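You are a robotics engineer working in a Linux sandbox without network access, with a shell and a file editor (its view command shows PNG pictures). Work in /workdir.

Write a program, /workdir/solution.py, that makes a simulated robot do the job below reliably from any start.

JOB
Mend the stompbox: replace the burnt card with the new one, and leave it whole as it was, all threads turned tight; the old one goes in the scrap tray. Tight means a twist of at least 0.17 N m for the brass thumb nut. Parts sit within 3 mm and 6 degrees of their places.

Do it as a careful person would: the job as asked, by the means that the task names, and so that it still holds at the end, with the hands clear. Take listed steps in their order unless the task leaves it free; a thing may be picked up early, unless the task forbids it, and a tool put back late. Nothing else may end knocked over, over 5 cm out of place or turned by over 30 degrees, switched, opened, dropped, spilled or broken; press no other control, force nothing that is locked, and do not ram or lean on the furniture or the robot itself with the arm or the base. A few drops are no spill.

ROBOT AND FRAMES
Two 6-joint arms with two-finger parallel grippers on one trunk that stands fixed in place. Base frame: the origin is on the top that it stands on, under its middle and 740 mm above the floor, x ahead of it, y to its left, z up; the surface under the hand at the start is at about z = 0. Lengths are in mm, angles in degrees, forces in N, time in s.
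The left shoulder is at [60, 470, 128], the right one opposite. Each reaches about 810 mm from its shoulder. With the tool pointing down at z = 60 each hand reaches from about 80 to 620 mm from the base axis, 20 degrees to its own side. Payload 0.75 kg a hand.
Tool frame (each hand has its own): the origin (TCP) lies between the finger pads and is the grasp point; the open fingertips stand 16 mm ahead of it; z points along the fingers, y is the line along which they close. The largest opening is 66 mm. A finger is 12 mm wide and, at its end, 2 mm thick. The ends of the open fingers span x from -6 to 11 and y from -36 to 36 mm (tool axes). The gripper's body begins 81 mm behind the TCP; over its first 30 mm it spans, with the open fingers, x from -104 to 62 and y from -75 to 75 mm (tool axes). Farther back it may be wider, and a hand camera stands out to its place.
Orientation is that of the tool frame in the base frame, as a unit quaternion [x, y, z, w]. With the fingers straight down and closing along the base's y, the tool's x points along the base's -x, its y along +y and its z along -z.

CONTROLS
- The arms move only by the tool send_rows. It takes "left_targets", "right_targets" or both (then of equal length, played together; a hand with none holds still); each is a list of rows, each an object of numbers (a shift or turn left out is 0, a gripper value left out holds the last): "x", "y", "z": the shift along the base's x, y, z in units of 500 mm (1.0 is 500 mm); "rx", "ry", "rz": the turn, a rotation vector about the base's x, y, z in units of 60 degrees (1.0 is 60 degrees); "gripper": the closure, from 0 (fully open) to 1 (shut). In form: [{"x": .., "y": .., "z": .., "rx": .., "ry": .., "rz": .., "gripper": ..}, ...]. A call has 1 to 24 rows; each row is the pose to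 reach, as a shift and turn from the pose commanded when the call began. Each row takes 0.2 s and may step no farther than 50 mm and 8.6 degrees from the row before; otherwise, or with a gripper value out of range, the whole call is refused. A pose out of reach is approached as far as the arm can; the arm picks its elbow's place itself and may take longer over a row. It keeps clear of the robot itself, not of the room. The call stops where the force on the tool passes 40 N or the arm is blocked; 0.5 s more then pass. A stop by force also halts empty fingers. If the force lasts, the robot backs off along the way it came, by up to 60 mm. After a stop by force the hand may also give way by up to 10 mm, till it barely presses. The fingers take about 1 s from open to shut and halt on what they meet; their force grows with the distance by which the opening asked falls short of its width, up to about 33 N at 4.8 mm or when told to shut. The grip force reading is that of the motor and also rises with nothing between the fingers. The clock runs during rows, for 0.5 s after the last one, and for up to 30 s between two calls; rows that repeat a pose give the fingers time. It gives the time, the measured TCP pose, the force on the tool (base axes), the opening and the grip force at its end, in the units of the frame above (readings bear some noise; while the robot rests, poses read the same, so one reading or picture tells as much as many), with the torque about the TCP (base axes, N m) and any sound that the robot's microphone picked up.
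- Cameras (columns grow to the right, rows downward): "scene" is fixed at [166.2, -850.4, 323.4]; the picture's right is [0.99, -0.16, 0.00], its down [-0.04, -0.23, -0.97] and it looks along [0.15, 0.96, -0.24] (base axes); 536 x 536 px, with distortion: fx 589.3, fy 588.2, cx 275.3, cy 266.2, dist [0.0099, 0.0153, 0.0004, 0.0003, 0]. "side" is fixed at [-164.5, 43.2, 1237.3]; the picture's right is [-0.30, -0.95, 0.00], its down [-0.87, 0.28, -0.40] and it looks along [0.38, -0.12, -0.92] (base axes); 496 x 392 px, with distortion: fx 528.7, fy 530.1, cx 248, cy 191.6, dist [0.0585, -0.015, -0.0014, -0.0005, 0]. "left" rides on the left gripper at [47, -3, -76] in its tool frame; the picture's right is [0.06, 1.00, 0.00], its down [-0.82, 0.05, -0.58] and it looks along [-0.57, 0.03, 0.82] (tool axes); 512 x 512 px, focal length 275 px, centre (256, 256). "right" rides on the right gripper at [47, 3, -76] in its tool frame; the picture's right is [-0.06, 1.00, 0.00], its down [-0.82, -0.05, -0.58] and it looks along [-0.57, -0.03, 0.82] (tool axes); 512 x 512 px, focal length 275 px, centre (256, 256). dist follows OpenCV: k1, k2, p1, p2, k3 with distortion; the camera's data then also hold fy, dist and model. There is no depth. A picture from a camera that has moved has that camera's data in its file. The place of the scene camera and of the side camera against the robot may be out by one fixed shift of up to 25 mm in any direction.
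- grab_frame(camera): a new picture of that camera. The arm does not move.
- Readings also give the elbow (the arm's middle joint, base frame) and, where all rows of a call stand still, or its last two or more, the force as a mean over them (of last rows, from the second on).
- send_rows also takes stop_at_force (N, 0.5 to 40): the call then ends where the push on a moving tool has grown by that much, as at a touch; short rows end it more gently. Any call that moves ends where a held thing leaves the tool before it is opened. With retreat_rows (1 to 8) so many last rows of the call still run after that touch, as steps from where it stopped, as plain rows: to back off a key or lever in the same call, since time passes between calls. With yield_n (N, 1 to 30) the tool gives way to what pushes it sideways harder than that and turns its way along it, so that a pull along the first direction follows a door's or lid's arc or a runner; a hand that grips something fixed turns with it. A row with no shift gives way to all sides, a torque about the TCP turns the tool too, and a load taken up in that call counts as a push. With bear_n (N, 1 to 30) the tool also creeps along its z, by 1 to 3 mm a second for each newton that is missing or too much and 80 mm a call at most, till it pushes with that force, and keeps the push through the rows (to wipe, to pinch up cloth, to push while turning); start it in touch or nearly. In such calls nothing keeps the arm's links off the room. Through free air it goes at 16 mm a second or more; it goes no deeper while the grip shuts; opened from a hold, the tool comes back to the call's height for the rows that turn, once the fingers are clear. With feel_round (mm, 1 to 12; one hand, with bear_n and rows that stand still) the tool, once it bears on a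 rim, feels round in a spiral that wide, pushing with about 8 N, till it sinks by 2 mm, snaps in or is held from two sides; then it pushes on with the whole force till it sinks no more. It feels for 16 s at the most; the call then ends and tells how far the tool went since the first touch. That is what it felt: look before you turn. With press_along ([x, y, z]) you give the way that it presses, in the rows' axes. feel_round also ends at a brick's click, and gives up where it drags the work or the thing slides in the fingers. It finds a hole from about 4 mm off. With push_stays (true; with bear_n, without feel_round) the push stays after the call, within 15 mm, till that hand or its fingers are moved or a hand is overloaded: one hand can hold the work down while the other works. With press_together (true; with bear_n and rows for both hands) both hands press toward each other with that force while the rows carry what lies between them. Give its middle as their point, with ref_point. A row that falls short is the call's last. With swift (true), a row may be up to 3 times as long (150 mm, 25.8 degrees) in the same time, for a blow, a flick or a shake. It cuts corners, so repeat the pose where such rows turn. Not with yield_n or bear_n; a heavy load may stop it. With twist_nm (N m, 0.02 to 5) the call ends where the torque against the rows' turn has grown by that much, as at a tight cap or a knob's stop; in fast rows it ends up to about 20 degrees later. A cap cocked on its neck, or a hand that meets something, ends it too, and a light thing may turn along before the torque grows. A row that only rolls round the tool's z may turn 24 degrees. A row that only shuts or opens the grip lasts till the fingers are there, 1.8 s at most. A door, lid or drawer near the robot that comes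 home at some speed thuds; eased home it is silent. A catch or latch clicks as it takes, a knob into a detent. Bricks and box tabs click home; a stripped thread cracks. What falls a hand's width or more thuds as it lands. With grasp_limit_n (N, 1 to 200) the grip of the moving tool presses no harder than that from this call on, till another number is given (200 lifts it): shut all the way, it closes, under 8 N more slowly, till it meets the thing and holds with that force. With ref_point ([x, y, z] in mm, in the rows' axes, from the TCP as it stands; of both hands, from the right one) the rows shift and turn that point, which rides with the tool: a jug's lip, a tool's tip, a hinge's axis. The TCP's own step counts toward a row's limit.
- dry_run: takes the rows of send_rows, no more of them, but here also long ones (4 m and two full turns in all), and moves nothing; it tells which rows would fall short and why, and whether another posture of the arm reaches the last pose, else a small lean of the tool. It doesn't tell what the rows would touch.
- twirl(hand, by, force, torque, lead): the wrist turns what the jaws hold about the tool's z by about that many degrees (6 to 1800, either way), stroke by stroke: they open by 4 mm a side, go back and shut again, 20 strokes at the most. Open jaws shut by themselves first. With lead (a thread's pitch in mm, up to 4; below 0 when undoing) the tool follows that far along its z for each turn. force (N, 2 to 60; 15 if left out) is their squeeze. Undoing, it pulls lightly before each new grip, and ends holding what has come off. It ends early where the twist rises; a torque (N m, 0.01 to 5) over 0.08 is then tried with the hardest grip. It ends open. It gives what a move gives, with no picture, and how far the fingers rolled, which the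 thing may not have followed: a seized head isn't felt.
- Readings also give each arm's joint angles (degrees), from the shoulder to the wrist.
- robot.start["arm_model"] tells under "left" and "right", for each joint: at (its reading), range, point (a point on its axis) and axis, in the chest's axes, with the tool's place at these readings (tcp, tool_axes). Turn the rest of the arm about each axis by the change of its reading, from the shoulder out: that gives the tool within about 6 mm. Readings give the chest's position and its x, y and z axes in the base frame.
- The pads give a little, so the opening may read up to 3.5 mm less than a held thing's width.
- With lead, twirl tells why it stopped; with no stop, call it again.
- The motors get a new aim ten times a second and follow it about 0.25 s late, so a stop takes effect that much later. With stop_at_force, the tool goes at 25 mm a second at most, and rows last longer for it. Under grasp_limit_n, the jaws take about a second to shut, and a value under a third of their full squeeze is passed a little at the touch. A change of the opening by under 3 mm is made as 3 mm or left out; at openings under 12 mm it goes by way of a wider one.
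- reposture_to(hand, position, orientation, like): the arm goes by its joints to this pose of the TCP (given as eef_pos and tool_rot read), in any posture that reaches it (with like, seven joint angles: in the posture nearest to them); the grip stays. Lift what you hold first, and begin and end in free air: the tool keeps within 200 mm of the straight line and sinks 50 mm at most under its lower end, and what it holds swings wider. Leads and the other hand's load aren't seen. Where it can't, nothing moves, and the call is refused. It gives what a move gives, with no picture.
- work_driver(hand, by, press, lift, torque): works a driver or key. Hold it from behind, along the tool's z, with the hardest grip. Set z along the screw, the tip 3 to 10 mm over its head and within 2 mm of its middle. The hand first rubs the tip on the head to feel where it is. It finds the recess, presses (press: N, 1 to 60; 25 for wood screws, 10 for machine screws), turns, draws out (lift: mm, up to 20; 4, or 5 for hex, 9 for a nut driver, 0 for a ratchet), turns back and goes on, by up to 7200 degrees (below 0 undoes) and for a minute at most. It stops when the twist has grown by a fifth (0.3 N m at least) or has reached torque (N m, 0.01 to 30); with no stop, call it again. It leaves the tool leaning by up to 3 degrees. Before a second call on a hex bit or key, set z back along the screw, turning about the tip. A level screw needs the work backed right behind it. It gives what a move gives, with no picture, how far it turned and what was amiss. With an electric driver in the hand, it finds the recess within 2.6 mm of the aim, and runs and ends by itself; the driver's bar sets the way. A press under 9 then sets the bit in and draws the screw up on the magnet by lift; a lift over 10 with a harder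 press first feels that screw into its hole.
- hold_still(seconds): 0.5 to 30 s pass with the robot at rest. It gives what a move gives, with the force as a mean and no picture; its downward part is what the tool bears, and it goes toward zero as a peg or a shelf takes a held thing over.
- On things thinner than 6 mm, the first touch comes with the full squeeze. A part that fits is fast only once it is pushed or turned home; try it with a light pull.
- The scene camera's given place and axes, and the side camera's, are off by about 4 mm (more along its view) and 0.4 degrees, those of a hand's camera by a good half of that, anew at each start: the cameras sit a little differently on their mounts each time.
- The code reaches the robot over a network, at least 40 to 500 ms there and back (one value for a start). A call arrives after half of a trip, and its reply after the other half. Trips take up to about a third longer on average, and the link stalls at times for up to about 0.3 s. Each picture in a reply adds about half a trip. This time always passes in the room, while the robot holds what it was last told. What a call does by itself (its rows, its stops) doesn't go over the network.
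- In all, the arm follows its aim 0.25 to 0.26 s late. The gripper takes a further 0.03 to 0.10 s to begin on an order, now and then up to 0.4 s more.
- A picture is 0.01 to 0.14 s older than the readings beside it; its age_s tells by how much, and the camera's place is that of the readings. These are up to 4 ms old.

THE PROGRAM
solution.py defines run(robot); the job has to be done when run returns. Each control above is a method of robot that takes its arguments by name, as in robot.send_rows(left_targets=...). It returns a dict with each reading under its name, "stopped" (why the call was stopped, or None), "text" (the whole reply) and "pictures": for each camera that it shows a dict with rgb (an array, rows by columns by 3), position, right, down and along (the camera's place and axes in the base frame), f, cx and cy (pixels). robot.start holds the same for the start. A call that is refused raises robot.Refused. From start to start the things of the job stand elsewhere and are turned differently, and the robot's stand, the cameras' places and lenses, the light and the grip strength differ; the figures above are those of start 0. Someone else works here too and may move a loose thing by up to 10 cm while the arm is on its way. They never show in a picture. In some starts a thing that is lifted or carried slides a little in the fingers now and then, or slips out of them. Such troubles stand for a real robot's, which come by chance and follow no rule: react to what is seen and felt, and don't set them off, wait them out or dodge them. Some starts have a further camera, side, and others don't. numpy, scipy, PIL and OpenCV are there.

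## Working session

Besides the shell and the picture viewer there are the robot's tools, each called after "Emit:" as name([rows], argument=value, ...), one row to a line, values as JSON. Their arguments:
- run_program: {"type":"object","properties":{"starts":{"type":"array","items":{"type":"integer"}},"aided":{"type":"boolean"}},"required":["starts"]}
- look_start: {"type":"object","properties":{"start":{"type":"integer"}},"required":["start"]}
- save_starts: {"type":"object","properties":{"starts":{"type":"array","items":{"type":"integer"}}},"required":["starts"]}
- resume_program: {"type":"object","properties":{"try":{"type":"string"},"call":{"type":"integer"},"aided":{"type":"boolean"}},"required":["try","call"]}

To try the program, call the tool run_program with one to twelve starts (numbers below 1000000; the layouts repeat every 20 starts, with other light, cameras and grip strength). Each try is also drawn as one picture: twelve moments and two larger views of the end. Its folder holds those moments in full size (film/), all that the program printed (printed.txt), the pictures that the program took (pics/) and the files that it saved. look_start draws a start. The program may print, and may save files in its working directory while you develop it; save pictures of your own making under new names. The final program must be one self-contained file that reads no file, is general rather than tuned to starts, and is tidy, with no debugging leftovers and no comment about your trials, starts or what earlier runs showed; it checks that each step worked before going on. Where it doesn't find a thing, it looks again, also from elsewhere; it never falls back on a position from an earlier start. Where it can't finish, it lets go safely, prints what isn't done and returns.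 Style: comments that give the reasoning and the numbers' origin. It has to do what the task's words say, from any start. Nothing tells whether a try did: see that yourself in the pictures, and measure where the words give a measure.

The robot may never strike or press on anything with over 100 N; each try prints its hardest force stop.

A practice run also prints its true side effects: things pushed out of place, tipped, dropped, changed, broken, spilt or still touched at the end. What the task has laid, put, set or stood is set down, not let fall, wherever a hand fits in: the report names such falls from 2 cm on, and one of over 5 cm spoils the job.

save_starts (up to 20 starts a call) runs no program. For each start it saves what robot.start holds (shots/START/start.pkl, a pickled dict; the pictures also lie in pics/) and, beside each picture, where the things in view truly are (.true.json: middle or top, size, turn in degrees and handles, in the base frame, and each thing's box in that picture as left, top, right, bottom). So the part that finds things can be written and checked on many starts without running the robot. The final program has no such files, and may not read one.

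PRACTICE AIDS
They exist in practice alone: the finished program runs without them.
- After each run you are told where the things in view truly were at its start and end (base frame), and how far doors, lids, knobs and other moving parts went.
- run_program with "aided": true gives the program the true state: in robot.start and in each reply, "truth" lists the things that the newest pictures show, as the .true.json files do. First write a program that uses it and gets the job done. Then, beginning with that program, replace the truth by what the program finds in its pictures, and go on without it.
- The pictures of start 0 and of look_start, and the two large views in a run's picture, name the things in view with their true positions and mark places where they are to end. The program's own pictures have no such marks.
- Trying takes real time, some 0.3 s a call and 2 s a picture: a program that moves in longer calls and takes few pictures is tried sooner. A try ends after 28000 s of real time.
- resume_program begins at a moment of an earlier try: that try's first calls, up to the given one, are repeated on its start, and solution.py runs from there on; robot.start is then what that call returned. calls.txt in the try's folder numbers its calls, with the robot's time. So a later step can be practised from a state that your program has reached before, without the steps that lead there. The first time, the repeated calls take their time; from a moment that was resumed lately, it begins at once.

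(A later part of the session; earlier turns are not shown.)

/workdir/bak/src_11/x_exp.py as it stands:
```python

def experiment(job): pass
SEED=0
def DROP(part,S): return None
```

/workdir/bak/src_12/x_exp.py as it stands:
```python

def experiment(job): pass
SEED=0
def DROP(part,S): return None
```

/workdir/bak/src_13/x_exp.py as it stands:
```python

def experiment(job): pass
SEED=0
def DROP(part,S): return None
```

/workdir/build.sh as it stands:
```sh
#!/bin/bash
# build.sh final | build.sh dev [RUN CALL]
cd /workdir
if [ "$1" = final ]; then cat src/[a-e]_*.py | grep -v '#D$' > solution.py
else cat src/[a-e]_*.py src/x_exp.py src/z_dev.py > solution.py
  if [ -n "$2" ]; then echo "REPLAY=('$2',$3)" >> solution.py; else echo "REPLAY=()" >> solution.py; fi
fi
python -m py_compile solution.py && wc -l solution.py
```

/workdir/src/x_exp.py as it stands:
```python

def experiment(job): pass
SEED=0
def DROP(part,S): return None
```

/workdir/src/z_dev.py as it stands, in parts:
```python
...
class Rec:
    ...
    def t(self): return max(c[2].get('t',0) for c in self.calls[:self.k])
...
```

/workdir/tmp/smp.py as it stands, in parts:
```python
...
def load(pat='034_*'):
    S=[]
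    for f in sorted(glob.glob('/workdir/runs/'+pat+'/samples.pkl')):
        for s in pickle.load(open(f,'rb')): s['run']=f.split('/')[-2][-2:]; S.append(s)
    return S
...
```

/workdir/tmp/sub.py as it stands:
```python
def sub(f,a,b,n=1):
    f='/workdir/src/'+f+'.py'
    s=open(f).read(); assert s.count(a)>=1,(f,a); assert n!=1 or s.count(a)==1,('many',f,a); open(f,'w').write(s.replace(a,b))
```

```bash
cd /workdir; cat > tmp/e81.py <<'EOF'
from sub import sub
sub('e_mend',"Eight that average 0.2 will do if the pads or the box slip first.","Ten that average 0.2 will do if the pads or the box slip first.")
sub('e_mend',"sum(twists[-8:]) > 8 * 0.2","sum(twists[-10:]) > 10 * 0.2")
EOF
PYTHONPATH=tmp python tmp/e81.py; ./build.sh dev; df -h /workdir | tail -1; du -sh runs
```

```text
1951 solution.py
/dev/vda        252G   26G   57G  31% /
23G	runs
```

Emit:
run_program(starts=[212,213,214,215,216,217,218,219,220,221,222,223], aided=true)

```text
start 212: the program ran to its end; ended at 1015 s after 584 calls; force stops 0; side effects: none; picture: runs/056_start212/film.png
truly, at the start (base frame, mm): stompbox middle [391.0, -18.0, 29.0], turned -97.0 degrees; stompbox cover middle [423.0, -22.0, 28.0], turned -97.0 degrees; new card middle [362.0, 165.0, 22.0], turned -96.0 degrees; brass thumb nut middle [430.0, 34.0, 55.0], turned -97.0 degrees; brass thumb nut middle [417.0, -77.0, 55.0], turned -97.0 degrees; scrap tray top [361.0, -231.0, 4.0], turned -107.0 degrees; spares board middle [350.0, 166.0, 8.0], turned -96.0 degrees; scrap tray middle [361.0, -231.0, 13.0], turned -107.0 degrees; stompbox leaflet middle [614.0, -67.0, 133.0], turned -93.0 degrees; red synth plug middle [320.0, 405.0, 7.0], turned -90.0 degrees; red synth plug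 middle [320.0, 430.0, 7.0], turned -90.0 degrees; red synth lead middle [436.0, 418.0, 2.0]; yellow synth plug middle [320.0, 452.0, 7.0], turned -90.0 degrees; blue synth plug middle [320.0, -506.0, 7.0], turned -90.0 degrees; yellow synth plug middle [320.0, 476.0, 7.0], turned -90.0 degrees; yellow synth lead middle [436.0, 464.0, 2.0]
truly, at the end (base frame, mm): stompbox middle [383.0, -20.0, 29.0], turned -99.0 degrees; stompbox cover middle [417.0, -24.0, 28.0], turned -98.0 degrees; new card middle [416.0, -25.0, 22.0], turned -99.0 degrees; brass thumb nut middle [424.0, 30.0, 55.0], turned 108.0 degrees; brass thumb nut middle [407.0, -80.0, 55.0], turned 116.0 degrees; burnt card middle [360.0, -228.0, 17.0], turned -105.0 degrees; scrap tray top [362.0, -231.0, 4.0], turned -107.0 degrees; red synth plug middle [320.0, 405.0, 7.0], turned -90.0 degrees; red synth plug middle [320.0, 430.0, 7.0], turned -90.0 degrees; yellow synth plug middle [320.0, 452.0, 7.0], turned -90.0 degrees; scrap tray middle [362.0, -231.0, 13.0], turned -107.0 degrees; yellow synth plug middle [320.0, 476.0, 7.0], turned -90.0 degrees; purple synth plug middle [320.0, 498.0, 7.0], turned -90.0 degrees; blue synth plug middle [320.0, -506.0, 7.0], turned -90.0 degrees; purple synth plug middle [320.0, 522.0, 7.0], turned -90.0 degrees; spares board middle [349.0, 166.0, 8.0], turned -96.0 degrees
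The stompbox is mended.

start 213: the program ran to its end; ended at 997 s after 571 calls; force stops 0; side effects: none; picture: runs/056_start213/film.png
truly, at the start (base frame, mm): stompbox middle [359.0, 25.0, 29.0], turned -61.0 degrees; stompbox cover middle [388.0, 41.0, 28.0], turned -61.0 degrees; new card middle [306.0, 229.0, 22.0], turned -81.0 degrees; brass thumb nut middle [361.0, 90.0, 55.0], turned -61.0 degrees; brass thumb nut middle [415.0, -9.0, 55.0], turned -61.0 degrees; scrap tray top [313.0, -226.0, 4.0], turned -81.0 degrees; scrap tray middle [313.0, -226.0, 13.0], turned -81.0 degrees; spares board middle [294.0, 227.0, 8.0], turned -81.0 degrees; stompbox leaflet middle [590.0, -29.0, 133.0], turned -96.0 degrees; red synth plug middle [270.0, 455.0, 7.0], turned -90.0 degrees; red synth plug middle [270.0, 480.0, 7.0], turned -90.0 degrees; red synth lead middle [386.0, 468.0, 2.0]; yellow synth plug middle [270.0, 502.0, 7.0], turned -90.0 degrees; blue synth lead middle [386.0, -468.0, 2.0]; yellow synth plug middle [270.0, 526.0, 7.0], turned -90.0 degrees; yellow synth lead middle [386.0, 514.0, 2.0]
truly, at the end (base frame, mm): stompbox middle [349.0, 22.0, 29.0], turned -64.0 degrees; stompbox cover middle [379.0, 35.0, 28.0], turned -65.0 degrees; new card middle [379.0, 36.0, 22.0], turned -64.0 degrees; brass thumb nut middle [354.0, 87.0, 55.0], turned 150.0 degrees; brass thumb nut middle [403.0, -14.0, 55.0], turned 151.0 degrees; burnt card middle [308.0, -232.0, 17.0], turned -81.0 degrees; scrap tray top [313.0, -226.0, 4.0], turned -81.0 degrees; red synth plug middle [270.0, 455.0, 7.0], turned -90.0 degrees; spares board middle [294.0, 227.0, 8.0], turned -81.0 degrees; blue synth plug middle [270.0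, -456.0, 7.0], turned -90.0 degrees; scrap tray middle [313.0, -226.0, 13.0], turned -81.0 degrees; red synth plug middle [270.0, 480.0, 7.0], turned -90.0 degrees; blue synth plug middle [270.0, -481.0, 7.0], turned -90.0 degrees; yellow synth plug middle [270.0, 502.0, 7.0], turned -90.0 degrees; green synth plug middle [270.0, -502.0, 7.0], turned -90.0 degrees; yellow synth plug middle [270.0, 526.0, 7.0], turned -90.0 degrees
The stompbox is mended.

start 214: the program ran to its end; ended at 1065 s after 558 calls; force stops 0; side effects: none; picture: runs/056_start214/film.png
truly, at the start (base frame, mm): stompbox middle [229.0, 8.0, 29.0], turned -158.0 degrees; stompbox cover middle [241.0, -23.0, 28.0], turned -158.0 degrees; new card middle [303.0, 211.0, 22.0], turned -83.0 degrees; brass thumb nut middle [293.0, -2.0, 55.0], turned -158.0 degrees; brass thumb nut middle [189.0, -44.0, 55.0], turned -158.0 degrees; scrap tray top [306.0, -232.0, 4.0], turned -102.0 degrees; spares board middle [291.0, 209.0, 8.0], turned -83.0 degrees; scrap tray middle [306.0, -232.0, 13.0], turned -102.0 degrees; stompbox leaflet middle [575.0, -10.0, 133.0], turned -95.0 degrees; red synth plug middle [270.0, 456.0, 7.0], turned -90.0 degrees; blue synth plug middle [270.0, -455.0, 7.0], turned -90.0 degrees; red synth lead middle [386.0, 468.0, 2.0]; red synth plug middle [270.0, 480.0, 7.0], turned -90.0 degrees; blue synth lead middle [386.0, -468.0, 2.0]; blue synth plug middle [270.0, -481.0, 7.0], turned -90.0 degrees; yellow synth plug middle [270.0, 502.0, 7.0], turned -90.0 degrees
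truly, at the end (base frame, mm): stompbox middle [229.0, 14.0, 29.0], turned -158.0 degrees; stompbox cover middle [242.0, -16.0, 28.0], turned -157.0 degrees; new card middle [241.0, -16.0, 22.0], turned -157.0 degrees; brass thumb nut middle [293.0, 5.0, 55.0], turned 143.0 degrees; brass thumb nut middle [189.0, -37.0, 55.0], turned 41.0 degrees; burnt card middle [304.0, -233.0, 17.0], turned -102.0 degrees; scrap tray top [306.0, -232.0, 4.0], turned -102.0 degrees; blue synth plug middle [270.0, -455.0, 7.0], turned -90.0 degrees; scrap tray middle [306.0, -232.0, 13.0], turned -102.0 degrees; spares board middle [291.0, 209.0, 8.0], turned -83.0 degrees; red synth plug middle [270.0, 456.0, 7.0], turned -90.0 degrees; blue synth plug middle [270.0, -481.0, 7.0], turned -90.0 degrees; red synth plug middle [270.0, 480.0, 7.0], turned -90.0 degrees; green synth plug middle [270.0, -501.0, 7.0], turned -90.0 degrees; yellow synth plug middle [270.0, 502.0, 7.0], turned -90.0 degrees; green synth plug middle [270.0, -527.0, 7.0], turned -90.0 degrees
The stompbox is mended.

start 215: the program ran to its end; ended at 1029 s after 616 calls; force stops 0; side effects: none; picture: runs/056_start215/film.png
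truly, at the start (base frame, mm): stompbox middle [312.0, 25.0, 29.0], turned -122.0 degrees; stompbox cover middle [340.0, 8.0, 28.0], turned -122.0 degrees; new card middle [296.0, 227.0, 22.0], turned -98.0 degrees; brass thumb nut middle [370.0, 56.0, 55.0], turned -122.0 degrees; brass thumb nut middle [311.0, -40.0, 55.0], turned -122.0 degrees; scrap tray top [295.0, -219.0, 4.0], turned -97.0 degrees; spares board middle [284.0, 229.0, 8.0], turned -98.0 degrees; scrap tray middle [295.0, -219.0, 13.0], turned -97.0 degrees; stompbox leaflet middle [563.0, 24.0, 133.0], turned -92.0 degrees; red synth plug middle [270.0, 455.0, 7.0], turned -90.0 degrees; red synth lead middle [386.0, 468.0, 2.0]; red synth plug middle [270.0, 480.0, 7.0], turned -90.0 degrees; blue synth plug middle [270.0, -456.0, 7.0], turned -90.0 degrees; yellow synth plug middle [270.0, 502.0, 7.0], turned -90.0 degrees; blue synth lead middle [386.0, -468.0, 2.0]; yellow synth lead middle [386.0, 514.0, 2.0]
truly, at the end (base frame, mm): stompbox middle [312.0, 29.0, 29.0], turned -122.0 degrees; stompbox cover middle [341.0, 11.0, 28.0], turned -122.0 degrees; new card middle [340.0, 11.0, 22.0], turned -122.0 degrees; brass thumb nut middle [370.0, 59.0, 55.0], turned 72.0 degrees; brass thumb nut middle [310.0, -36.0, 55.0], turned 80.0 degrees; burnt card middle [298.0, -222.0, 17.0], turned -95.0 degrees; scrap tray top [295.0, -219.0, 4.0], turned -97.0 degrees; spares board middle [284.0, 229.0, 8.0], turned -98.0 degrees; blue synth plug middle [270.0, -456.0, 7.0], turned -90.0 degrees; scrap tray middle [295.0, -219.0, 13.0], turned -97.0 degrees; red synth plug middle [270.0, 455.0, 7.0], turned -90.0 degrees; blue synth plug middle [270.0, -481.0, 7.0], turned -90.0 degrees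; red synth plug middle [270.0, 480.0, 7.0], turned -90.0 degrees; green synth plug middle [270.0, -502.0, 7.0], turned -90.0 degrees; yellow synth plug middle [270.0, 502.0, 7.0], turned -90.0 degrees; green synth plug middle [270.0, -527.0, 7.0], turned -90.0 degrees
Setback: the thumb nut slipped out of the fingers.
The stompbox is mended.

start 216: the program ran to its end; ended at 1136 s after 613 calls; force stops 0; side effects: none; picture: runs/056_start216/film.png
truly, at the start (base frame, mm): stompbox middle [186.0, 14.0, 29.0], turned -52.0 degrees; stompbox cover middle [211.0, 35.0, 28.0], turned -52.0 degrees; new card middle [294.0, 211.0, 22.0], turned -88.0 degrees; brass thumb nut middle [177.0, 79.0, 55.0], turned -52.0 degrees; brass thumb nut middle [246.0, -9.0, 55.0], turned -52.0 degrees; scrap tray top [307.0, -187.0, 4.0], turned -70.0 degrees; scrap tray middle [307.0, -187.0, 13.0], turned -70.0 degrees; spares board middle [282.0, 210.0, 8.0], turned -88.0 degrees; stompbox leaflet middle [573.0, 17.0, 133.0], turned -78.0 degrees; red synth plug middle [270.0, 455.0, 7.0], turned -90.0 degrees; red synth lead middle [386.0, 468.0, 2.0]; red synth plug middle [270.0, 480.0, 7.0], turned -90.0 degrees; yellow synth plug middle [270.0, 502.0, 7.0], turned -90.0 degrees; yellow synth lead middle [386.0, 514.0, 2.0]; yellow synth plug middle [270.0, 526.0, 7.0], turned -90.0 degrees; blue synth plug middle [270.0, -456.0, 7.0], turned -90.0 degrees
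truly, at the end (base frame, mm): stompbox middle [317.0, 33.0, 35.0], turned -21.0 degrees; stompbox cover middle [60.0, 185.0, 19.0], turned -108.0 degrees; new card middle [329.0, 64.0, 28.0], turned -21.0 degrees; brass thumb nut middle [139.0, 146.0, 9.0], turned -178.0 degrees; brass thumb nut middle [378.0, -27.0, 9.0], turned -161.0 degrees; burnt card middle [309.0, -185.0, 17.0], turned -72.0 degrees; scrap tray top [307.0, -187.0, 4.0], turned -70.0 degrees; red synth plug middle [270.0, 455.0, 7.0], turned -90.0 degrees; spares board middle [282.0, 210.0, 8.0], turned -88.0 degrees; blue synth plug middle [270.0, -456.0, 7.0], turned -90.0 degrees; red synth plug middle [270.0, 480.0, 7.0], turned -90.0 degrees; blue synth plug middle [270.0, -481.0, 7.0], turned -90.0 degrees; scrap tray middle [307.0, -187.0, 13.0], turned -70.0 degrees; yellow synth plug middle [270.0, 502.0, 7.0], turned -90.0 degrees; green synth plug middle [270.0, -502.0, 7.0], turned -90.0 degrees; yellow synth plug middle [270.0, 526.0, 7.0], turned -90.0 degrees
Setback: the new card won't go into its place.
Setback: the stompbox has been moved.
Setback: the stompbox can't be made out where it was.
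Setback: the stompbox can't be made out where it was.
Setback: the stompbox can't be made out where it was.
Setback: the stompbox can't be made out where it was.
Setback: the stompbox can't be made out where it was.
Setback: the stompbox can't be made out where it was.
Not done: plug in the new card; put the cover back; tighten the first nut; tighten the second nut; see that the burnt card is still in the tray.

start 217: the program ran to its end; ended at 1052 s after 546 calls; force stops 0; side effects: none; picture: runs/056_start217/film.png
truly, at the start (base frame, mm): stompbox middle [184.0, 3.0, 29.0], turned -38.0 degrees; stompbox cover middle [204.0, 29.0, 28.0], turned -38.0 degrees; new card middle [297.0, 223.0, 22.0], turned -97.0 degrees; brass thumb nut middle [160.0, 64.0, 55.0], turned -38.0 degrees; brass thumb nut middle [248.0, -6.0, 55.0], turned -38.0 degrees; scrap tray top [294.0, -209.0, 4.0], turned -93.0 degrees; scrap tray middle [294.0, -209.0, 13.0], turned -93.0 degrees; spares board middle [286.0, 224.0, 8.0], turned -97.0 degrees; stompbox leaflet middle [561.0, -31.0, 133.0], turned -105.0 degrees; red synth plug middle [270.0, 455.0, 7.0], turned -90.0 degrees; blue synth plug middle [270.0, -456.0, 7.0], turned -90.0 degrees; red synth plug middle [270.0, 480.0, 7.0], turned -90.0 degrees; red synth lead middle [386.0, 468.0, 2.0]; blue synth lead middle [386.0, -468.0, 2.0]; blue synth plug middle [270.0, -481.0, 7.0], turned -90.0 degrees; yellow synth plug middle [270.0, 502.0, 7.0], turned -90.0 degrees
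truly, at the end (base frame, mm): stompbox middle [181.0, -5.0, 29.0], turned -40.0 degrees; stompbox cover middle [202.0, 21.0, 28.0], turned -40.0 degrees; new card middle [202.0, 21.0, 22.0], turned -40.0 degrees; brass thumb nut middle [159.0, 57.0, 55.0], turned 175.0 degrees; brass thumb nut middle [245.0, -15.0, 55.0], turned 178.0 degrees; burnt card middle [292.0, -208.0, 17.0], turned -90.0 degrees; scrap tray top [294.0, -209.0, 4.0], turned -93.0 degrees; spares board middle [285.0, 224.0, 8.0], turned -97.0 degrees; red synth plug middle [270.0, 455.0, 7.0], turned -90.0 degrees; scrap tray middle [294.0, -209.0, 13.0], turned -93.0 degrees; blue synth plug middle [270.0, -456.0, 7.0], turned -90.0 degrees; red synth plug middle [270.0, 480.0, 7.0], turned -90.0 degrees; blue synth plug middle [270.0, -481.0, 7.0], turned -90.0 degrees; yellow synth plug middle [270.0, 502.0, 7.0], turned -90.0 degrees; green synth plug middle [270.0, -502.0, 7.0], turned -90.0 degrees; yellow synth plug middle [270.0, 526.0, 7.0], turned -90.0 degrees
The stompbox is mended.

start 218: the program ran to its end; ended at 1060 s after 615 calls; force stops 0; side effects: none; picture: runs/056_start218/film.png
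truly, at the start (base frame, mm): stompbox middle [223.0, -3.0, 29.0], turned -142.0 degrees; stompbox cover middle [243.0, -29.0, 28.0], turned -142.0 degrees; new card middle [306.0, 227.0, 22.0], turned -80.0 degrees; brass thumb nut middle [287.0, 5.0, 55.0], turned -142.0 degrees; brass thumb nut middle [199.0, -63.0, 55.0], turned -142.0 degrees; scrap tray top [313.0, -223.0, 4.0], turned -66.0 degrees; scrap tray middle [313.0, -223.0, 13.0], turned -66.0 degrees; spares board middle [294.0, 225.0, 8.0], turned -80.0 degrees; stompbox leaflet middle [566.0, 28.0, 133.0], turned -89.0 degrees; blue synth plug middle [270.0, -456.0, 7.0], turned -90.0 degrees; blue synth lead middle [386.0, -468.0, 2.0]; red synth lead middle [386.0, 468.0, 2.0]; red synth plug middle [270.0, 455.0, 7.0], turned -90.0 degrees; blue synth plug middle [270.0, -481.0, 7.0], turned -90.0 degrees; red synth plug middle [270.0, 480.0, 7.0], turned -90.0 degrees; green synth plug middle [270.0, -502.0, 7.0], turned -90.0 degrees
truly, at the end (base frame, mm): stompbox middle [225.0, 1.0, 29.0], turned -143.0 degrees; stompbox cover middle [246.0, -24.0, 28.0], turned -143.0 degrees; new card middle [245.0, -25.0, 22.0], turned -143.0 degrees; brass thumb nut middle [290.0, 9.0, 55.0], turned 63.0 degrees; brass thumb nut middle [200.0, -58.0, 55.0], turned 120.0 degrees; burnt card middle [315.0, -222.0, 17.0], turned -67.0 degrees; scrap tray top [313.0, -223.0, 4.0], turned -66.0 degrees; spares board middle [294.0, 225.0, 8.0], turned -80.0 degrees; red synth plug middle [270.0, 455.0, 7.0], turned -90.0 degrees; blue synth plug middle [270.0, -456.0, 7.0], turned -90.0 degrees; scrap tray middle [313.0, -223.0, 13.0], turned -66.0 degrees; red synth plug middle [270.0, 480.0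, 7.0], turned -90.0 degrees; blue synth plug middle [270.0, -481.0, 7.0], turned -90.0 degrees; yellow synth plug middle [270.0, 502.0, 7.0], turned -90.0 degrees; green synth plug middle [270.0, -502.0, 7.0], turned -90.0 degrees; yellow synth plug middle [270.0, 526.0, 7.0], turned -90.0 degrees
Setback: the thumb nut slipped out of the fingers.
Setback: the thumb nut doesn't stand where it was set down.
The stompbox is mended.

start 219: the program ran to its end; ended at 959 s after 571 calls; force stops 0; side effects: none; picture: runs/056_start219/film.png
truly, at the start (base frame, mm): stompbox middle [270.0, -26.0, 29.0], turned -105.0 degrees; stompbox cover middle [302.0, -35.0, 28.0], turned -105.0 degrees; new card middle [312.0, 208.0, 22.0], turned -118.0 degrees; brass thumb nut middle [316.0, 19.0, 55.0], turned -105.0 degrees; brass thumb nut middle [287.0, -89.0, 55.0], turned -105.0 degrees; scrap tray top [285.0, -206.0, 4.0], turned -92.0 degrees; scrap tray middle [285.0, -206.0, 13.0], turned -92.0 degrees; spares board middle [302.0, 214.0, 8.0], turned -118.0 degrees; stompbox leaflet middle [565.0, -8.0, 133.0], turned -89.0 degrees; blue synth plug middle [270.0, -456.0, 7.0], turned -90.0 degrees; blue synth lead middle [386.0, -468.0, 2.0]; blue synth plug middle [270.0, -481.0, 7.0], turned -90.0 degrees; red synth plug middle [270.0, 455.0, 7.0], turned -90.0 degrees; green synth plug middle [270.0, -502.0, 7.0], turned -90.0 degrees; red synth lead middle [386.0, 468.0, 2.0]; red synth plug middle [270.0, 480.0, 7.0], turned -90.0 degrees
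truly, at the end (base frame, mm): stompbox middle [270.0, -25.0, 29.0], turned -106.0 degrees; stompbox cover middle [303.0, -33.0, 28.0], turned -105.0 degrees; new card middle [302.0, -34.0, 22.0], turned -106.0 degrees; brass thumb nut middle [317.0, 20.0, 55.0], turned 92.0 degrees; brass thumb nut middle [286.0, -88.0, 55.0], turned 90.0 degrees; burnt card middle [287.0, -201.0, 17.0], turned -92.0 degrees; scrap tray top [285.0, -206.0, 4.0], turned -92.0 degrees; red synth plug middle [270.0, 455.0, 7.0], turned -90.0 degrees; blue synth plug middle [270.0, -456.0, 7.0], turned -90.0 degrees; scrap tray middle [285.0, -206.0, 13.0], turned -92.0 degrees; spares board middle [302.0, 214.0, 8.0], turned -118.0 degrees; red synth plug middle [270.0, 480.0, 7.0], turned -90.0 degrees; blue synth plug middle [270.0, -481.0, 7.0], turned -90.0 degrees; yellow synth plug middle [270.0, 502.0, 7.0], turned -90.0 degrees; green synth plug middle [270.0, -502.0, 7.0], turned -90.0 degrees; yellow synth plug middle [270.0, 526.0, 7.0], turned -90.0 degrees
The stompbox is mended.

start 220: the program ran to its end; ended at 943 s after 576 calls; force stops 0; side effects: none; picture: runs/056_start220/film.png
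truly, at the start (base frame, mm): stompbox middle [238.0, -70.0, 29.0], turned -42.0 degrees; stompbox cover middle [260.0, -45.0, 28.0], turned -42.0 degrees; new card middle [344.0, 157.0, 22.0], turned -94.0 degrees; brass thumb nut middle [219.0, -8.0, 55.0], turned -42.0 degrees; brass thumb nut middle [302.0, -83.0, 55.0], turned -42.0 degrees; scrap tray top [361.0, -273.0, 4.0], turned -73.0 degrees; spares board middle [332.0, 158.0, 8.0], turned -94.0 degrees; scrap tray middle [361.0, -273.0, 13.0], turned -73.0 degrees; blue synth plug middle [320.0, -505.0, 7.0], turned -90.0 degrees; blue synth lead middle [436.0, -518.0, 2.0]; blue synth plug middle [320.0, -531.0, 7.0], turned -90.0 degrees; stompbox leaflet middle [633.0, -27.0, 133.0], turned -85.0 degrees; green synth plug middle [320.0, -551.0, 7.0], turned -90.0 degrees; green synth lead middle [436.0, -564.0, 2.0]; green synth plug middle [320.0, -577.0, 7.0], turned -90.0 degrees; white synth plug middle [320.0, -597.0, 7.0], turned -90.0 degrees
truly, at the end (base frame, mm): stompbox middle [238.0, -67.0, 29.0], turned -42.0 degrees; stompbox cover middle [261.0, -42.0, 28.0], turned -42.0 degrees; new card middle [260.0, -42.0, 22.0], turned -42.0 degrees; brass thumb nut middle [219.0, -5.0, 55.0], turned 177.0 degrees; brass thumb nut middle [302.0, -80.0, 55.0], turned 153.0 degrees; burnt card middle [359.0, -273.0, 17.0], turned -73.0 degrees; scrap tray top [361.0, -273.0, 4.0], turned -73.0 degrees; red synth plug middle [320.0, 406.0, 7.0], turned -90.0 degrees; red synth plug middle [320.0, 430.0, 7.0], turned -90.0 degrees; scrap tray middle [361.0, -273.0, 13.0], turned -73.0 degrees; yellow synth plug middle [320.0, 452.0, 7.0], turned -90.0 degrees; yellow synth plug middle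 [320.0, 477.0, 7.0], turned -90.0 degrees; purple synth plug middle [320.0, 498.0, 7.0], turned -90.0 degrees; spares board middle [332.0, 158.0, 8.0], turned -94.0 degrees; blue synth plug middle [320.0, -505.0, 7.0], turned -90.0 degrees; purple synth plug middle [320.0, 523.0, 7.0], turned -90.0 degrees
The stompbox is mended.

start 221: the program ran to its end; ended at 1345 s after 669 calls; force stops 0; side effects: none; picture: runs/056_start221/film.png
truly, at the start (base frame, mm): stompbox middle [396.0, 21.0, 29.0], turned -98.0 degrees; stompbox cover middle [428.0, 16.0, 28.0], turned -98.0 degrees; new card middle [353.0, 229.0, 22.0], turned -91.0 degrees; brass thumb nut middle [436.0, 72.0, 55.0], turned -98.0 degrees; brass thumb nut middle [421.0, -39.0, 55.0], turned -98.0 degrees; scrap tray top [348.0, -203.0, 4.0], turned -80.0 degrees; scrap tray middle [348.0, -203.0, 13.0], turned -80.0 degrees; spares board middle [341.0, 229.0, 8.0], turned -91.0 degrees; stompbox leaflet middle [616.0, 0.0, 133.0], turned -80.0 degrees; blue synth plug middle [320.0, -456.0, 7.0], turned -90.0 degrees; red synth lead middle [436.0, 468.0, 2.0]; blue synth plug middle [320.0, -481.0, 7.0], turned -90.0 degrees; blue synth lead middle [436.0, -468.0, 2.0]; green synth plug middle [320.0, -502.0, 7.0], turned -90.0 degrees; yellow synth lead middle [436.0, 514.0, 2.0]
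truly, at the end (base frame, mm): 
Setback: the thumb nut slipped out of the fingers.
Setback: the thumb nut isn't where it was seen.
Setback: the thumb nut isn't between the fingers.
Setback: the thumb nut isn't between the fingers.
Setback: the thumb nut isn't between the fingers.
Setback: the thumb nut isn't between the fingers.
Setback: the thumb nut isn't between the fingers.
Setback: the thumb nut isn't between the fingers.
Not done: tighten the second nut; see that the burnt card is still in the tray.

start 222: the program ran to its end; ended at 1093 s after 567 calls; force stops 0; side effects: none; picture: runs/056_start222/film.png
truly, at the start (base frame, mm): stompbox middle [190.0, -7.0, 29.0], turned -94.0 degrees; stompbox cover middle [223.0, -9.0, 28.0], turned -94.0 degrees; new card middle [308.0, 237.0, 22.0], turned -54.0 degrees; brass thumb nut middle [227.0, 47.0, 55.0], turned -94.0 degrees; brass thumb nut middle [219.0, -65.0, 55.0], turned -94.0 degrees; scrap tray top [313.0, -199.0, 4.0], turned -74.0 degrees; scrap tray middle [313.0, -199.0, 13.0], turned -74.0 degrees; spares board middle [298.0, 230.0, 8.0], turned -54.0 degrees; stompbox leaflet middle [591.0, -22.0, 133.0], turned -87.0 degrees; red synth lead middle [386.0, 468.0, 2.0]; blue synth plug middle [270.0, -456.0, 7.0], turned -90.0 degrees; blue synth lead middle [386.0, -468.0, 2.0]; blue synth plug middle [270.0, -481.0, 7.0], turned -90.0 degrees; yellow synth lead middle [386.0, 514.0, 2.0]; yellow synth plug middle [270.0, 526.0, 7.0], turned -90.0 degrees; green synth plug middle [270.0, -502.0, 7.0], turned -90.0 degrees
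truly, at the end (base frame, mm): stompbox middle [190.0, -2.0, 29.0], turned -92.0 degrees; stompbox cover middle [223.0, -3.0, 28.0], turned -92.0 degrees; new card middle [223.0, -3.0, 22.0], turned -92.0 degrees; brass thumb nut middle [225.0, 53.0, 55.0], turned 104.0 degrees; brass thumb nut middle [222.0, -59.0, 55.0], turned 102.0 degrees; burnt card middle [314.0, -200.0, 17.0], turned -72.0 degrees; scrap tray top [313.0, -198.0, 4.0], turned -74.0 degrees; spares board middle [298.0, 230.0, 8.0], turned -54.0 degrees; blue synth plug middle [270.0, -456.0, 7.0], turned -90.0 degrees; blue synth plug middle [270.0, -481.0, 7.0], turned -90.0 degrees; scrap tray middle [313.0, -198.0, 13.0], turned -74.0 degrees; green synth plug middle [270.0, -502.0, 7.0], turned -90.0 degrees; yellow synth plug middle [270.0, 526.0, 7.0], turned -90.0 degrees; green synth plug middle [270.0, -527.0, 7.0], turned -90.0 degrees; purple synth plug middle [270.0, 548.0, 7.0], turned -90.0 degrees; white synth plug middle [270.0, -548.0, 7.0], turned -90.0 degrees
The stompbox is mended.

start 223: the program ran to its end; ended at 1062 s after 650 calls; force stops 0; side effects: none; picture: runs/056_start223/film.png
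truly, at the start (base frame, mm): stompbox middle [282.0, 59.0, 29.0], turned -70.0 degrees; stompbox cover middle [313.0, 71.0, 28.0], turned -70.0 degrees; new card middle [246.0, 276.0, 22.0], turned -76.0 degrees; brass thumb nut middle [294.0, 123.0, 55.0], turned -70.0 degrees; brass thumb nut middle [332.0, 18.0, 55.0], turned -70.0 degrees; scrap tray top [261.0, -188.0, 4.0], turned -68.0 degrees; spares board middle [235.0, 273.0, 8.0], turned -76.0 degrees; stompbox leaflet middle [533.0, 42.0, 133.0], turned -93.0 degrees; scrap tray middle [261.0, -188.0, 13.0], turned -68.0 degrees; red synth lead middle [336.0, 518.0, 2.0]; yellow synth lead middle [336.0, 564.0, 2.0]; blue synth lead middle [336.0, -418.0, 2.0]; blue synth plug middle [220.0, -406.0, 7.0], turned -90.0 degrees; blue synth plug middle [220.0, -431.0, 7.0], turned -90.0 degrees; green synth lead middle [336.0, -464.0, 2.0]
truly, at the end (base frame, mm): stompbox middle [278.0, 58.0, 29.0], turned -72.0 degrees; stompbox cover middle [310.0, 67.0, 28.0], turned -72.0 degrees; new card middle [309.0, 68.0, 22.0], turned -72.0 degrees; brass thumb nut middle [292.0, 122.0, 55.0], turned 174.0 degrees; brass thumb nut middle [327.0, 15.0, 55.0], turned 178.0 degrees; burnt card middle [248.0, -188.0, 17.0], turned -70.0 degrees; scrap tray top [261.0, -188.0, 4.0], turned -68.0 degrees; spares board middle [235.0, 273.0, 8.0], turned -76.0 degrees; blue synth plug middle [220.0, -406.0, 7.0], turned -90.0 degrees; blue synth plug middle [220.0, -431.0, 7.0], turned -90.0 degrees; green synth plug middle [220.0, -452.0, 7.0], turned -90.0 degrees; green synth plug middle [220.0, -477.0, 7.0], turned -90.0 degrees; scrap tray middle [261.0, -188.0, 13.0], turned -68.0 degrees; blue synth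 lead middle [336.0, -418.0, 2.0]; white synth plug middle [220.0, -498.0, 7.0], turned -90.0 degrees; green synth lead middle [336.0, -464.0, 2.0]
Setback: the thumb nut was lost from sight.
The stompbox is mended.
```

```bash
cd /workdir; grep -n -A100 "put the burnt card in the tray" runs/056_start216/log.txt | cut -c1-200
```

```text
157:249 ===== put the burnt card in the tray t=447
158-249 grip left 0 cost -0
159-252   #34 l saw stompbox 0.94 317 at [183.47  18.67   0.4 ] -52.5 moved [-0.55 -1.16  2.94 -3.69] lean [ 1.09 -0.49] spare 105
160-256   #35 l saw stompbox 0.95 353 at [184.57  19.55   0.11] -52.3 moved [ 0.07  0.32 -0.02  0.18] lean [ 1.51 -0.32] spare 118
161-256    align [-0.45  1.27 -1.28 -0.02  0.13  0.24]
162-259   #36 l saw new card 0.97 377 at [294.2  212.8    8.87] -89.2 moved [-2.44 -0.21  1.33  0.65] lean [ 1.56 -0.21] spare 198
163-261   #37 l saw new card 0.96 440 at [293.57 212.54   8.93] -89.0 moved [-0.34  0.17  0.07  0.2 ] lean [ 1.11 -0.17] spare 222
164-261    align [-0.61  0.21  0.05 -0.2   0.14  0.32]
165-265   #38 l saw new card 0.93 485 at [293.81 212.96   9.23] -88.9 moved [-0.44  0.28  0.3   0.12] lean [ 1.08 -0.17] spare 230
166-265    align [-1.04  1.08 -0.4  -0.01  0.12  0.27]
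167-268 hold new card 16.7
168-270   #39 held new card 0.86 288 moved [0.14 0.   0.02 0.62 0.29 0.02] at [ 3.96 -2.19 30.08] sd [0.08 0.08 0.19 0.5  0.32 0.2 ]
169-270 carry [(0, 61), (np.int64(13), 61), (np.int64(13), 73), (np.int64(15), 73), (np.int64(15), 109)] 20
170-281   #40 held new card 0.87 279 moved [ 0.05  0.06 -0.04 -0.23 -0.07 -0.  ] at [ 4.   -2.14 30.05] sd [0.08 0.08 0.19 0.51 0.33 0.18]
171-281   #40 l saw stompbox 0.89 153 at [184.63  20.07   0.06] -52.2 moved [-0.24  0.23 -0.01  0.06] lean [ 1.56 -0.21] spare 120
172-281    align [ 0.02  0.28  0.06 -0.39  1.02  0.24]
173-284    lower [-0.1  -0.2  -0.56] behind 4.9
174-285    lower [-0.2  -0.6   1.58] behind 4.9
175-286    lower [-0.5  -0.1   0.52] behind 4.9
176-287    lower [-0.5  -0.4   1.16] behind 4.9
177-288    lower [-0.2 -0.9  3.3] behind 4.9
178-289 HEARD snap
179-289    lower [-0.4  -0.5   4.44] behind 4.9
180-290    lower [-0.3  -0.5   6.88] behind 4.9
181-290    rim felt at 3.5 of 7 [ 0.4  -0.29  3.53  0.04 -0.77 -0.12]
182-293    peck [0. 0.] [-1.04  0.19  3.49 -0.01  0.1   0.05]
183-299    peck [0.2 0. ] [-1.64  0.81  3.49  0.1   0.15  0.05]
184-304    peck [0.2 0. ] [ 0.66  0.33  3.69 -0.06  0.21 -0.1 ]
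185-310    peck [ 0.  -0.6] [ 0.29  0.48  3.59 -0.06  0.2   0.05]
186-316    peck [ 0.  -0.8] [0.02 0.89 3.58 0.25 0.1  0.  ]
187-322    peck [ 0.  -0.8] [ 0.44 -0.9   3.48  0.04 -0.01  0.26]
188-328    peck [-0.6 -0.8] [ 0.85 -1.43  3.48  0.14  0.04  0.15]
189-333    peck [-0.6 -0.8] [ 0.49 -1.34  3.56  0.04 -0.27  0.25]
190-336    peck [-0.6 -0.8] [-0.54 -1.66  3.79 -0.22 -0.01  0.25]
191-339    peck [-0.6 -0.6] [-0.63 -1.42  3.47 -0.01 -0.16  0.15]
192-342    peck [-0.4 -0.4] [-1.   -1.21  3.58 -0.06 -0.06  0.15]
193-345    peck [-0.4 -0.2] [ 0.22 -1.39  3.86 -0.06 -0.31 -0.26]
194-351    peck [-0.4 -0.2] [-0.88 -0.53  3.88 -0.06 -0.05 -0.11]
195-357    peck [1.6 0. ] [ 1.59 -0.67  3.77 -0.21 -0.26 -0.11]
196-362    peck [-0.6  1.6] [-0.01  1.93  4.67 -0.31 -0.3  -0.11]
197-366    peck [1.6 0.8] [ 1.96  2.72  4.36  0.05 -0.25  0.05]
198-372    peck [1.6 0.8] [1.82 2.22 4.58 0.05 0.   0.05]
199-378    peck [1.6 0.8] [ 2.18  1.13  4.76 -0.06 -0.3  -0.11]
200-384    peck [-0.8  1. ] [-0.37  1.75  3.87 -0.11 -0.21  0.25]
201-390    peck [-0.2  0. ] [-0.07 -0.35  4.75 -0.01 -0.41 -0.11]
202-396    peck [1.2 1. ] [-0.95 -0.44  4.37 -0.11 -0.21 -0.01]
203-402    peck [1.2 1. ] [ 1.05  0.42  3.98  0.05  0.   -0.1 ]
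204-408    peck [-2.2 -0.6] [-0.85  0.75  4.85 -0.01 -0.41  0.04]
205-414    peck [-2.2 -0.6] [-1.74 -0.52  5.16 -0.06 -0.31  0.04]
206-420    peck [1.  1.6] [ 0.88 -0.2   4.76 -0.26 -0.4  -0.37]
207-426    peck [1.  1.6] [ 0.33  1.25  4.06 -0.16 -0.36 -0.01]
208-432    peck [ 2.4 -0.2] [ 2.79  0.28  3.96 -0.06 -0.3  -0.11]
209-436    peck [-1.4  2. ] [-1.16  1.27  4.56 -0.16 -0.36  0.04]
210-441    peck [-2.2 -1.6] [-1.43 -0.82  5.15 -0.01 -0.42  0.04]
211-447    peck [1.  1.8] [ 0.8  -0.2   4.35 -0.22 -0.51 -0.27]
212-453    peck [1.  1.8] [ 0.92  1.28  4.86 -0.26 -0.4  -0.11]
213-459    peck [ 0.4 -2.6] [ 1.12 -0.55  5.05 -0.11 -0.46  0.04]
214-465    peck [ 0.4 -2.6] [ 0.01 -1.37  4.66 -0.06 -0.31  0.04]
215-468    peck [ 0.4 -2.6] [ 0.5  -2.28  4.26 -0.17 -0.36 -0.11]
216-471    peck [ 2.2 -1.4] [ 1.99 -1.76  4.16 -0.06 -0.31  0.04]
217-477    peck [-2.8  0. ] [-2.21 -0.67  4.26 -0.07 -0.32  0.15]
218-477 SETBACK the new card won't go into its place
219-478 park tilt 0.5277027666793747 50 left 2.8648443407988674e-08
220-478 free place new card [330.  70.] -22 worth 758 in box [ 49.5  145.44]
221-478 carry [(0, 112), (np.int64(5), 112), (np.int64(5), 76), (np.int64(8), 76), (np.int64(8), 64), (np.int64(10), 64), (np.int64(10), 52)] 13
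222-488   #41 held new card 0.84 275 moved [-0.45  0.75  4.22 -2.07 -1.93  0.12] at [ 3.56 -1.39 34.26] sd [0.08 0.09 0.2  0.58 0.29 0.21]
223-493    lower [ 0.3 -0.3  2.4] behind 5.3
224-494    lower [ 0.4 -0.3  4.9] behind 5.3
225-495    lower [ 0.5 -0.5  7.3] behind 5.3
226-499   #42 l saw new card 0.96 260 at [330.69  65.85  16.14] -22.8 moved [ 2.08  0.13 -0.44 -0.32] lean [ 1.61 -0.21] spare 93
227-499 grip left 0 cost -0
228-502   #43 NOT FOUND stompbox 45 None
229-504   #44 l saw stompbox 0.95 165 at [286.79 -17.03  -2.53] 157.0 moved [  91.85   58.     -2.57 -150.68] lean [-0.44  2.48] spare 55
230-504 SETBACK the stompbox has been moved
231-504 grip left 0 cost 2
232-507   #45 NOT FOUND stompbox 45 None
233-510   #46 l saw stompbox 0.94 217 at [285.24 -15.94   5.19] 156.6 moved [-1.69 -2.6   8.72 -0.45] lean [-1.08  2.56] spare 8
234-513   #47 NOT FOUND stompbox 45 None
235-516   #48 l saw stompbox 0.94 213 at [282.48 -14.77   5.25] 156.6 moved [-0.54  0.03  0.08 -0.01] lean [-1.52  3.06] spare 10
236-519   #49 NOT FOUND stompbox 45 None
237-522   #50 l saw stompbox 0.95 227 at [281.07 -14.5    4.67] 156.6 moved [-1.02  0.31 -0.57  0.04] lean [-1.83  3.4 ] spare 8
238-522 SETBACK the stompbox can't be made out where it was
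239-522 grip left 0 cost 2
240-525   #51 NOT FOUND stompbox 45 None
241-528   #52 l saw stompbox 0.94 214 at [279.88 -13.59   4.87] 156.6 moved [ 0.19 -0.27  0.21 -0.09] lean [-1.99  3.6 ] spare 7
242-531   #53 NOT FOUND stompbox 45 None
243-534   #54 l saw stompbox 0.95 229 at [279.55 -13.73   4.91] 156.6 moved [-0.81 -0.    0.05  0.08] lean [-2.15  3.71] spare 8
244-537   #55 NOT FOUND stompbox 45 None
245-540   #56 l saw stompbox 0.95 223 at [279.39 -13.44   4.39] 156.7 moved [ 0.3   0.09 -0.53  0.05] lean [-2.11  3.74] spare 8
246-540 SETBACK the stompbox can't be made out where it was
247-540 grip left 0 cost 2
248-543   #57 NOT FOUND stompbox 45 None
249-546   #58 l saw stompbox 0.95 227 at [279.54 -13.5    4.62] 156.6 moved [-0.32 -0.09  0.24 -0.07] lean [-2.14  3.76] spare 8
250-549   #59 NOT FOUND stompbox 45 None
251-552   #60 l saw stompbox 0.95 228 at [278.98 -13.56   4.67] 156.6 moved [0.18 0.04 0.05 0.02] lean [-2.22  3.77] spare 8
252-555   #61 NOT FOUND stompbox 45 None
253-558   #62 l saw stompbox 0.95 218 at [278.77 -13.15   4.31] 156.7 moved [ 0.43 -0.03 -0.36  0.03] lean [-2.17  3.79] spare 8
254-558 SETBACK the stompbox can't be made out where it was
255-558 grip left 0 cost 2
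256-561   #63 NOT FOUND stompbox 45 None
257-564   #64 l saw stompbox 0.95 230 at [279.4  -13.75   4.76] 156.7 moved [-0.96  0.39  0.45  0.01] lean [-2.18  3.82] spare 9
```

```bash
cd /workdir; cat > tmp/t77.py <<'EOF'
import pickle,sys,numpy as np
c=pickle.load(open('/workdir/runs/056_start216/calls.pkl','rb'))
for j in list(range(266,272))+list(range(280,296)):
    r=c[j][2]; s='left'
    if s+'_eef_pos' not in r: continue
    T=r.get('truth',[]); print(j,r[s+'_eef_pos'],r[s+'_ft_force'],r[s+'_grip_width'],[(t['name'][:5],t['centre'],t['yaw'],t.get('tilt')) for t in T if t['name'] in('stompbox','new card')],r.get('heard',''))
EOF
python tmp/t77.py; cat runs/04[3-9]*/log.txt runs/05*/log.txt | grep "rim felt" | grep " of 7 " | awk '{printf "%d\n",$5+0.5+10}' | sort -n | uniq -c | awk '{printf "%s:%s ",$2-10,$1}'; echo; cat runs/04[3-9]*/log.txt runs/05*/log.txt | grep "rim felt" | grep " of 12 " | awk '{printf "%d\n",$5+0.5+10}' | sort -n | uniq -c | awk '{printf "%s:%s ",$2-10,$1}'
```

```text
266 [297.3, 208.4, 38.1] [1.5, -0.8, -1.1] 34.1 [('stomp', [185.0, 16.0, 29.0], -51.0, 0), ('new c', [294.0, 211.0, 22.0], -88.0, 0)] 
267 [296.2, 209.7, 39.3] [-0.5, 0.5, -1.6] 34.1 [('stomp', [185.0, 16.0, 29.0], -51.0, 0), ('new c', [294.0, 211.0, 22.0], -88.0, 0)] 
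268 [296.0, 209.2, 39.3] [1.6, -1.3, 0.2] 16.7 [('stomp', [185.0, 16.0, 29.0], -51.0, 0), ('new c', [294.0, 211.0, 22.0], -88.0, 0)] 
269 [295.6, 210.3, 59.3] [-1.3, 2.5, -0.8] 16.7 [('stomp', [185.0, 16.0, 29.0], -51.0, 0), ('new c', [294.0, 212.0, 42.0], -88.0, 0)] 
271 [244.3, 97.3, 60.0] [3.3, -4.7, 0.0] 16.7 [('stomp', [185.0, 16.0, 29.0], -51.0, 0), ('new c', [242.0, 97.0, 43.0], -64.0, 1)] 
280 [213.9, 37.8, 89.0] [-1.3, 3.3, -2.2] 16.7 [('stomp', [185.0, 16.0, 29.0], -51.0, 0), ('new c', [211.0, 37.0, 72.0], -51.0, 1)] 
282 [212.2, 37.2, 52.7] [-1.1, 0.8, -0.9] 16.7 [('stomp', [185.0, 16.0, 29.0], -51.0, 0), ('new c', [208.0, 36.0, 32.0], -51.0, 1)] 
283 [214.7, 38.7, 52.9] [-1.5, 2.9, -0.8] 16.7 [('stomp', [185.0, 16.0, 29.0], -51.0, 0), ('new c', [211.0, 37.0, 32.0], -51.0, 1)] 
284 [214.6, 38.5, 49.9] [1.1, -1.9, -2.3] 16.7 [('stomp', [185.0, 16.0, 29.0], -51.0, 0), ('new c', [211.0, 37.0, 29.0], -51.0, 1)] 
285 [214.5, 38.1, 49.6] [-0.3, 1.2, -0.8] 16.7 [('stomp', [185.0, 16.0, 29.0], -51.0, 0), ('new c', [211.0, 37.0, 29.0], -51.0, 1)] 
286 [214.2, 38.6, 46.1] [0.0, 2.5, -3.4] 16.7 [('stomp', [185.0, 16.0, 29.0], -51.0, 0), ('new c', [210.0, 37.0, 25.0], -51.0, 1)] 
287 [214.2, 38.3, 44.3] [1.1, -2.8, 1.1] 16.7 [('stomp', [185.0, 16.0, 29.0], -51.0, 0), ('new c', [211.0, 37.0, 23.0], -51.0, 1)] 
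288 [214.5, 37.8, 44.0] [1.7, -2.2, 2.5] 16.7 [('stomp', [185.0, 16.0, 29.0], -51.0, 0), ('new c', [211.0, 37.0, 23.0], -51.0, 1)] 
289 [214.3, 38.2, 42.7] [-1.9, 4.3, 0.7] 16.7 [('stomp', [185.0, 16.0, 29.0], -51.0, 0), ('new c', [211.0, 37.0, 22.0], -51.0, 0)] snap
290 [214.4, 38.2, 42.7] [-3.9, 8.6, 2.7] 16.7 [('stomp', [185.0, 16.0, 29.0], -51.0, 0), ('new c', [211.0, 37.0, 22.0], -51.0, 0)] 
291 [214.2, 38.7, 43.3] [-1.8, 3.7, -6.6] 16.7 [('stomp', [185.0, 17.0, 29.0], -50.0, 0), ('new c', [210.0, 38.0, 22.0], -51.0, 0)] 
292 [213.9, 38.9, 43.7] [-1.3, 3.1, -4.4] 16.7 [('stomp', [185.0, 17.0, 29.0], -50.0, 1), ('new c', [210.0, 38.0, 23.0], -51.0, 1)] 
293 [214.2, 39.3, 42.6] [1.1, -1.5, 6.5] 16.7 [('stomp', [185.0, 17.0, 29.0], -50.0, 0), ('new c', [210.0, 38.0, 22.0], -51.0, 0)] 
294 [213.8, 40.3, 43.1] [1.0, -4.6, -5.0] 16.7 [('stomp', [185.0, 18.0, 29.0], -50.0, 0), ('new c', [210.0, 39.0, 22.0], -51.0, 0)] 
295 [213.7, 40.2, 43.2] [-0.5, 4.0, -5.4] 16.7 [('stomp', [185.0, 18.0, 29.0], -50.0, 0), ('new c', [210.0, 39.0, 23.0], -51.0, 0)] 
0:21 1:14 4:1 5:1 6:17 7:47 8:1 10:2 
-1:1 0:69 1:18 2:1 13:12 14:3 
```

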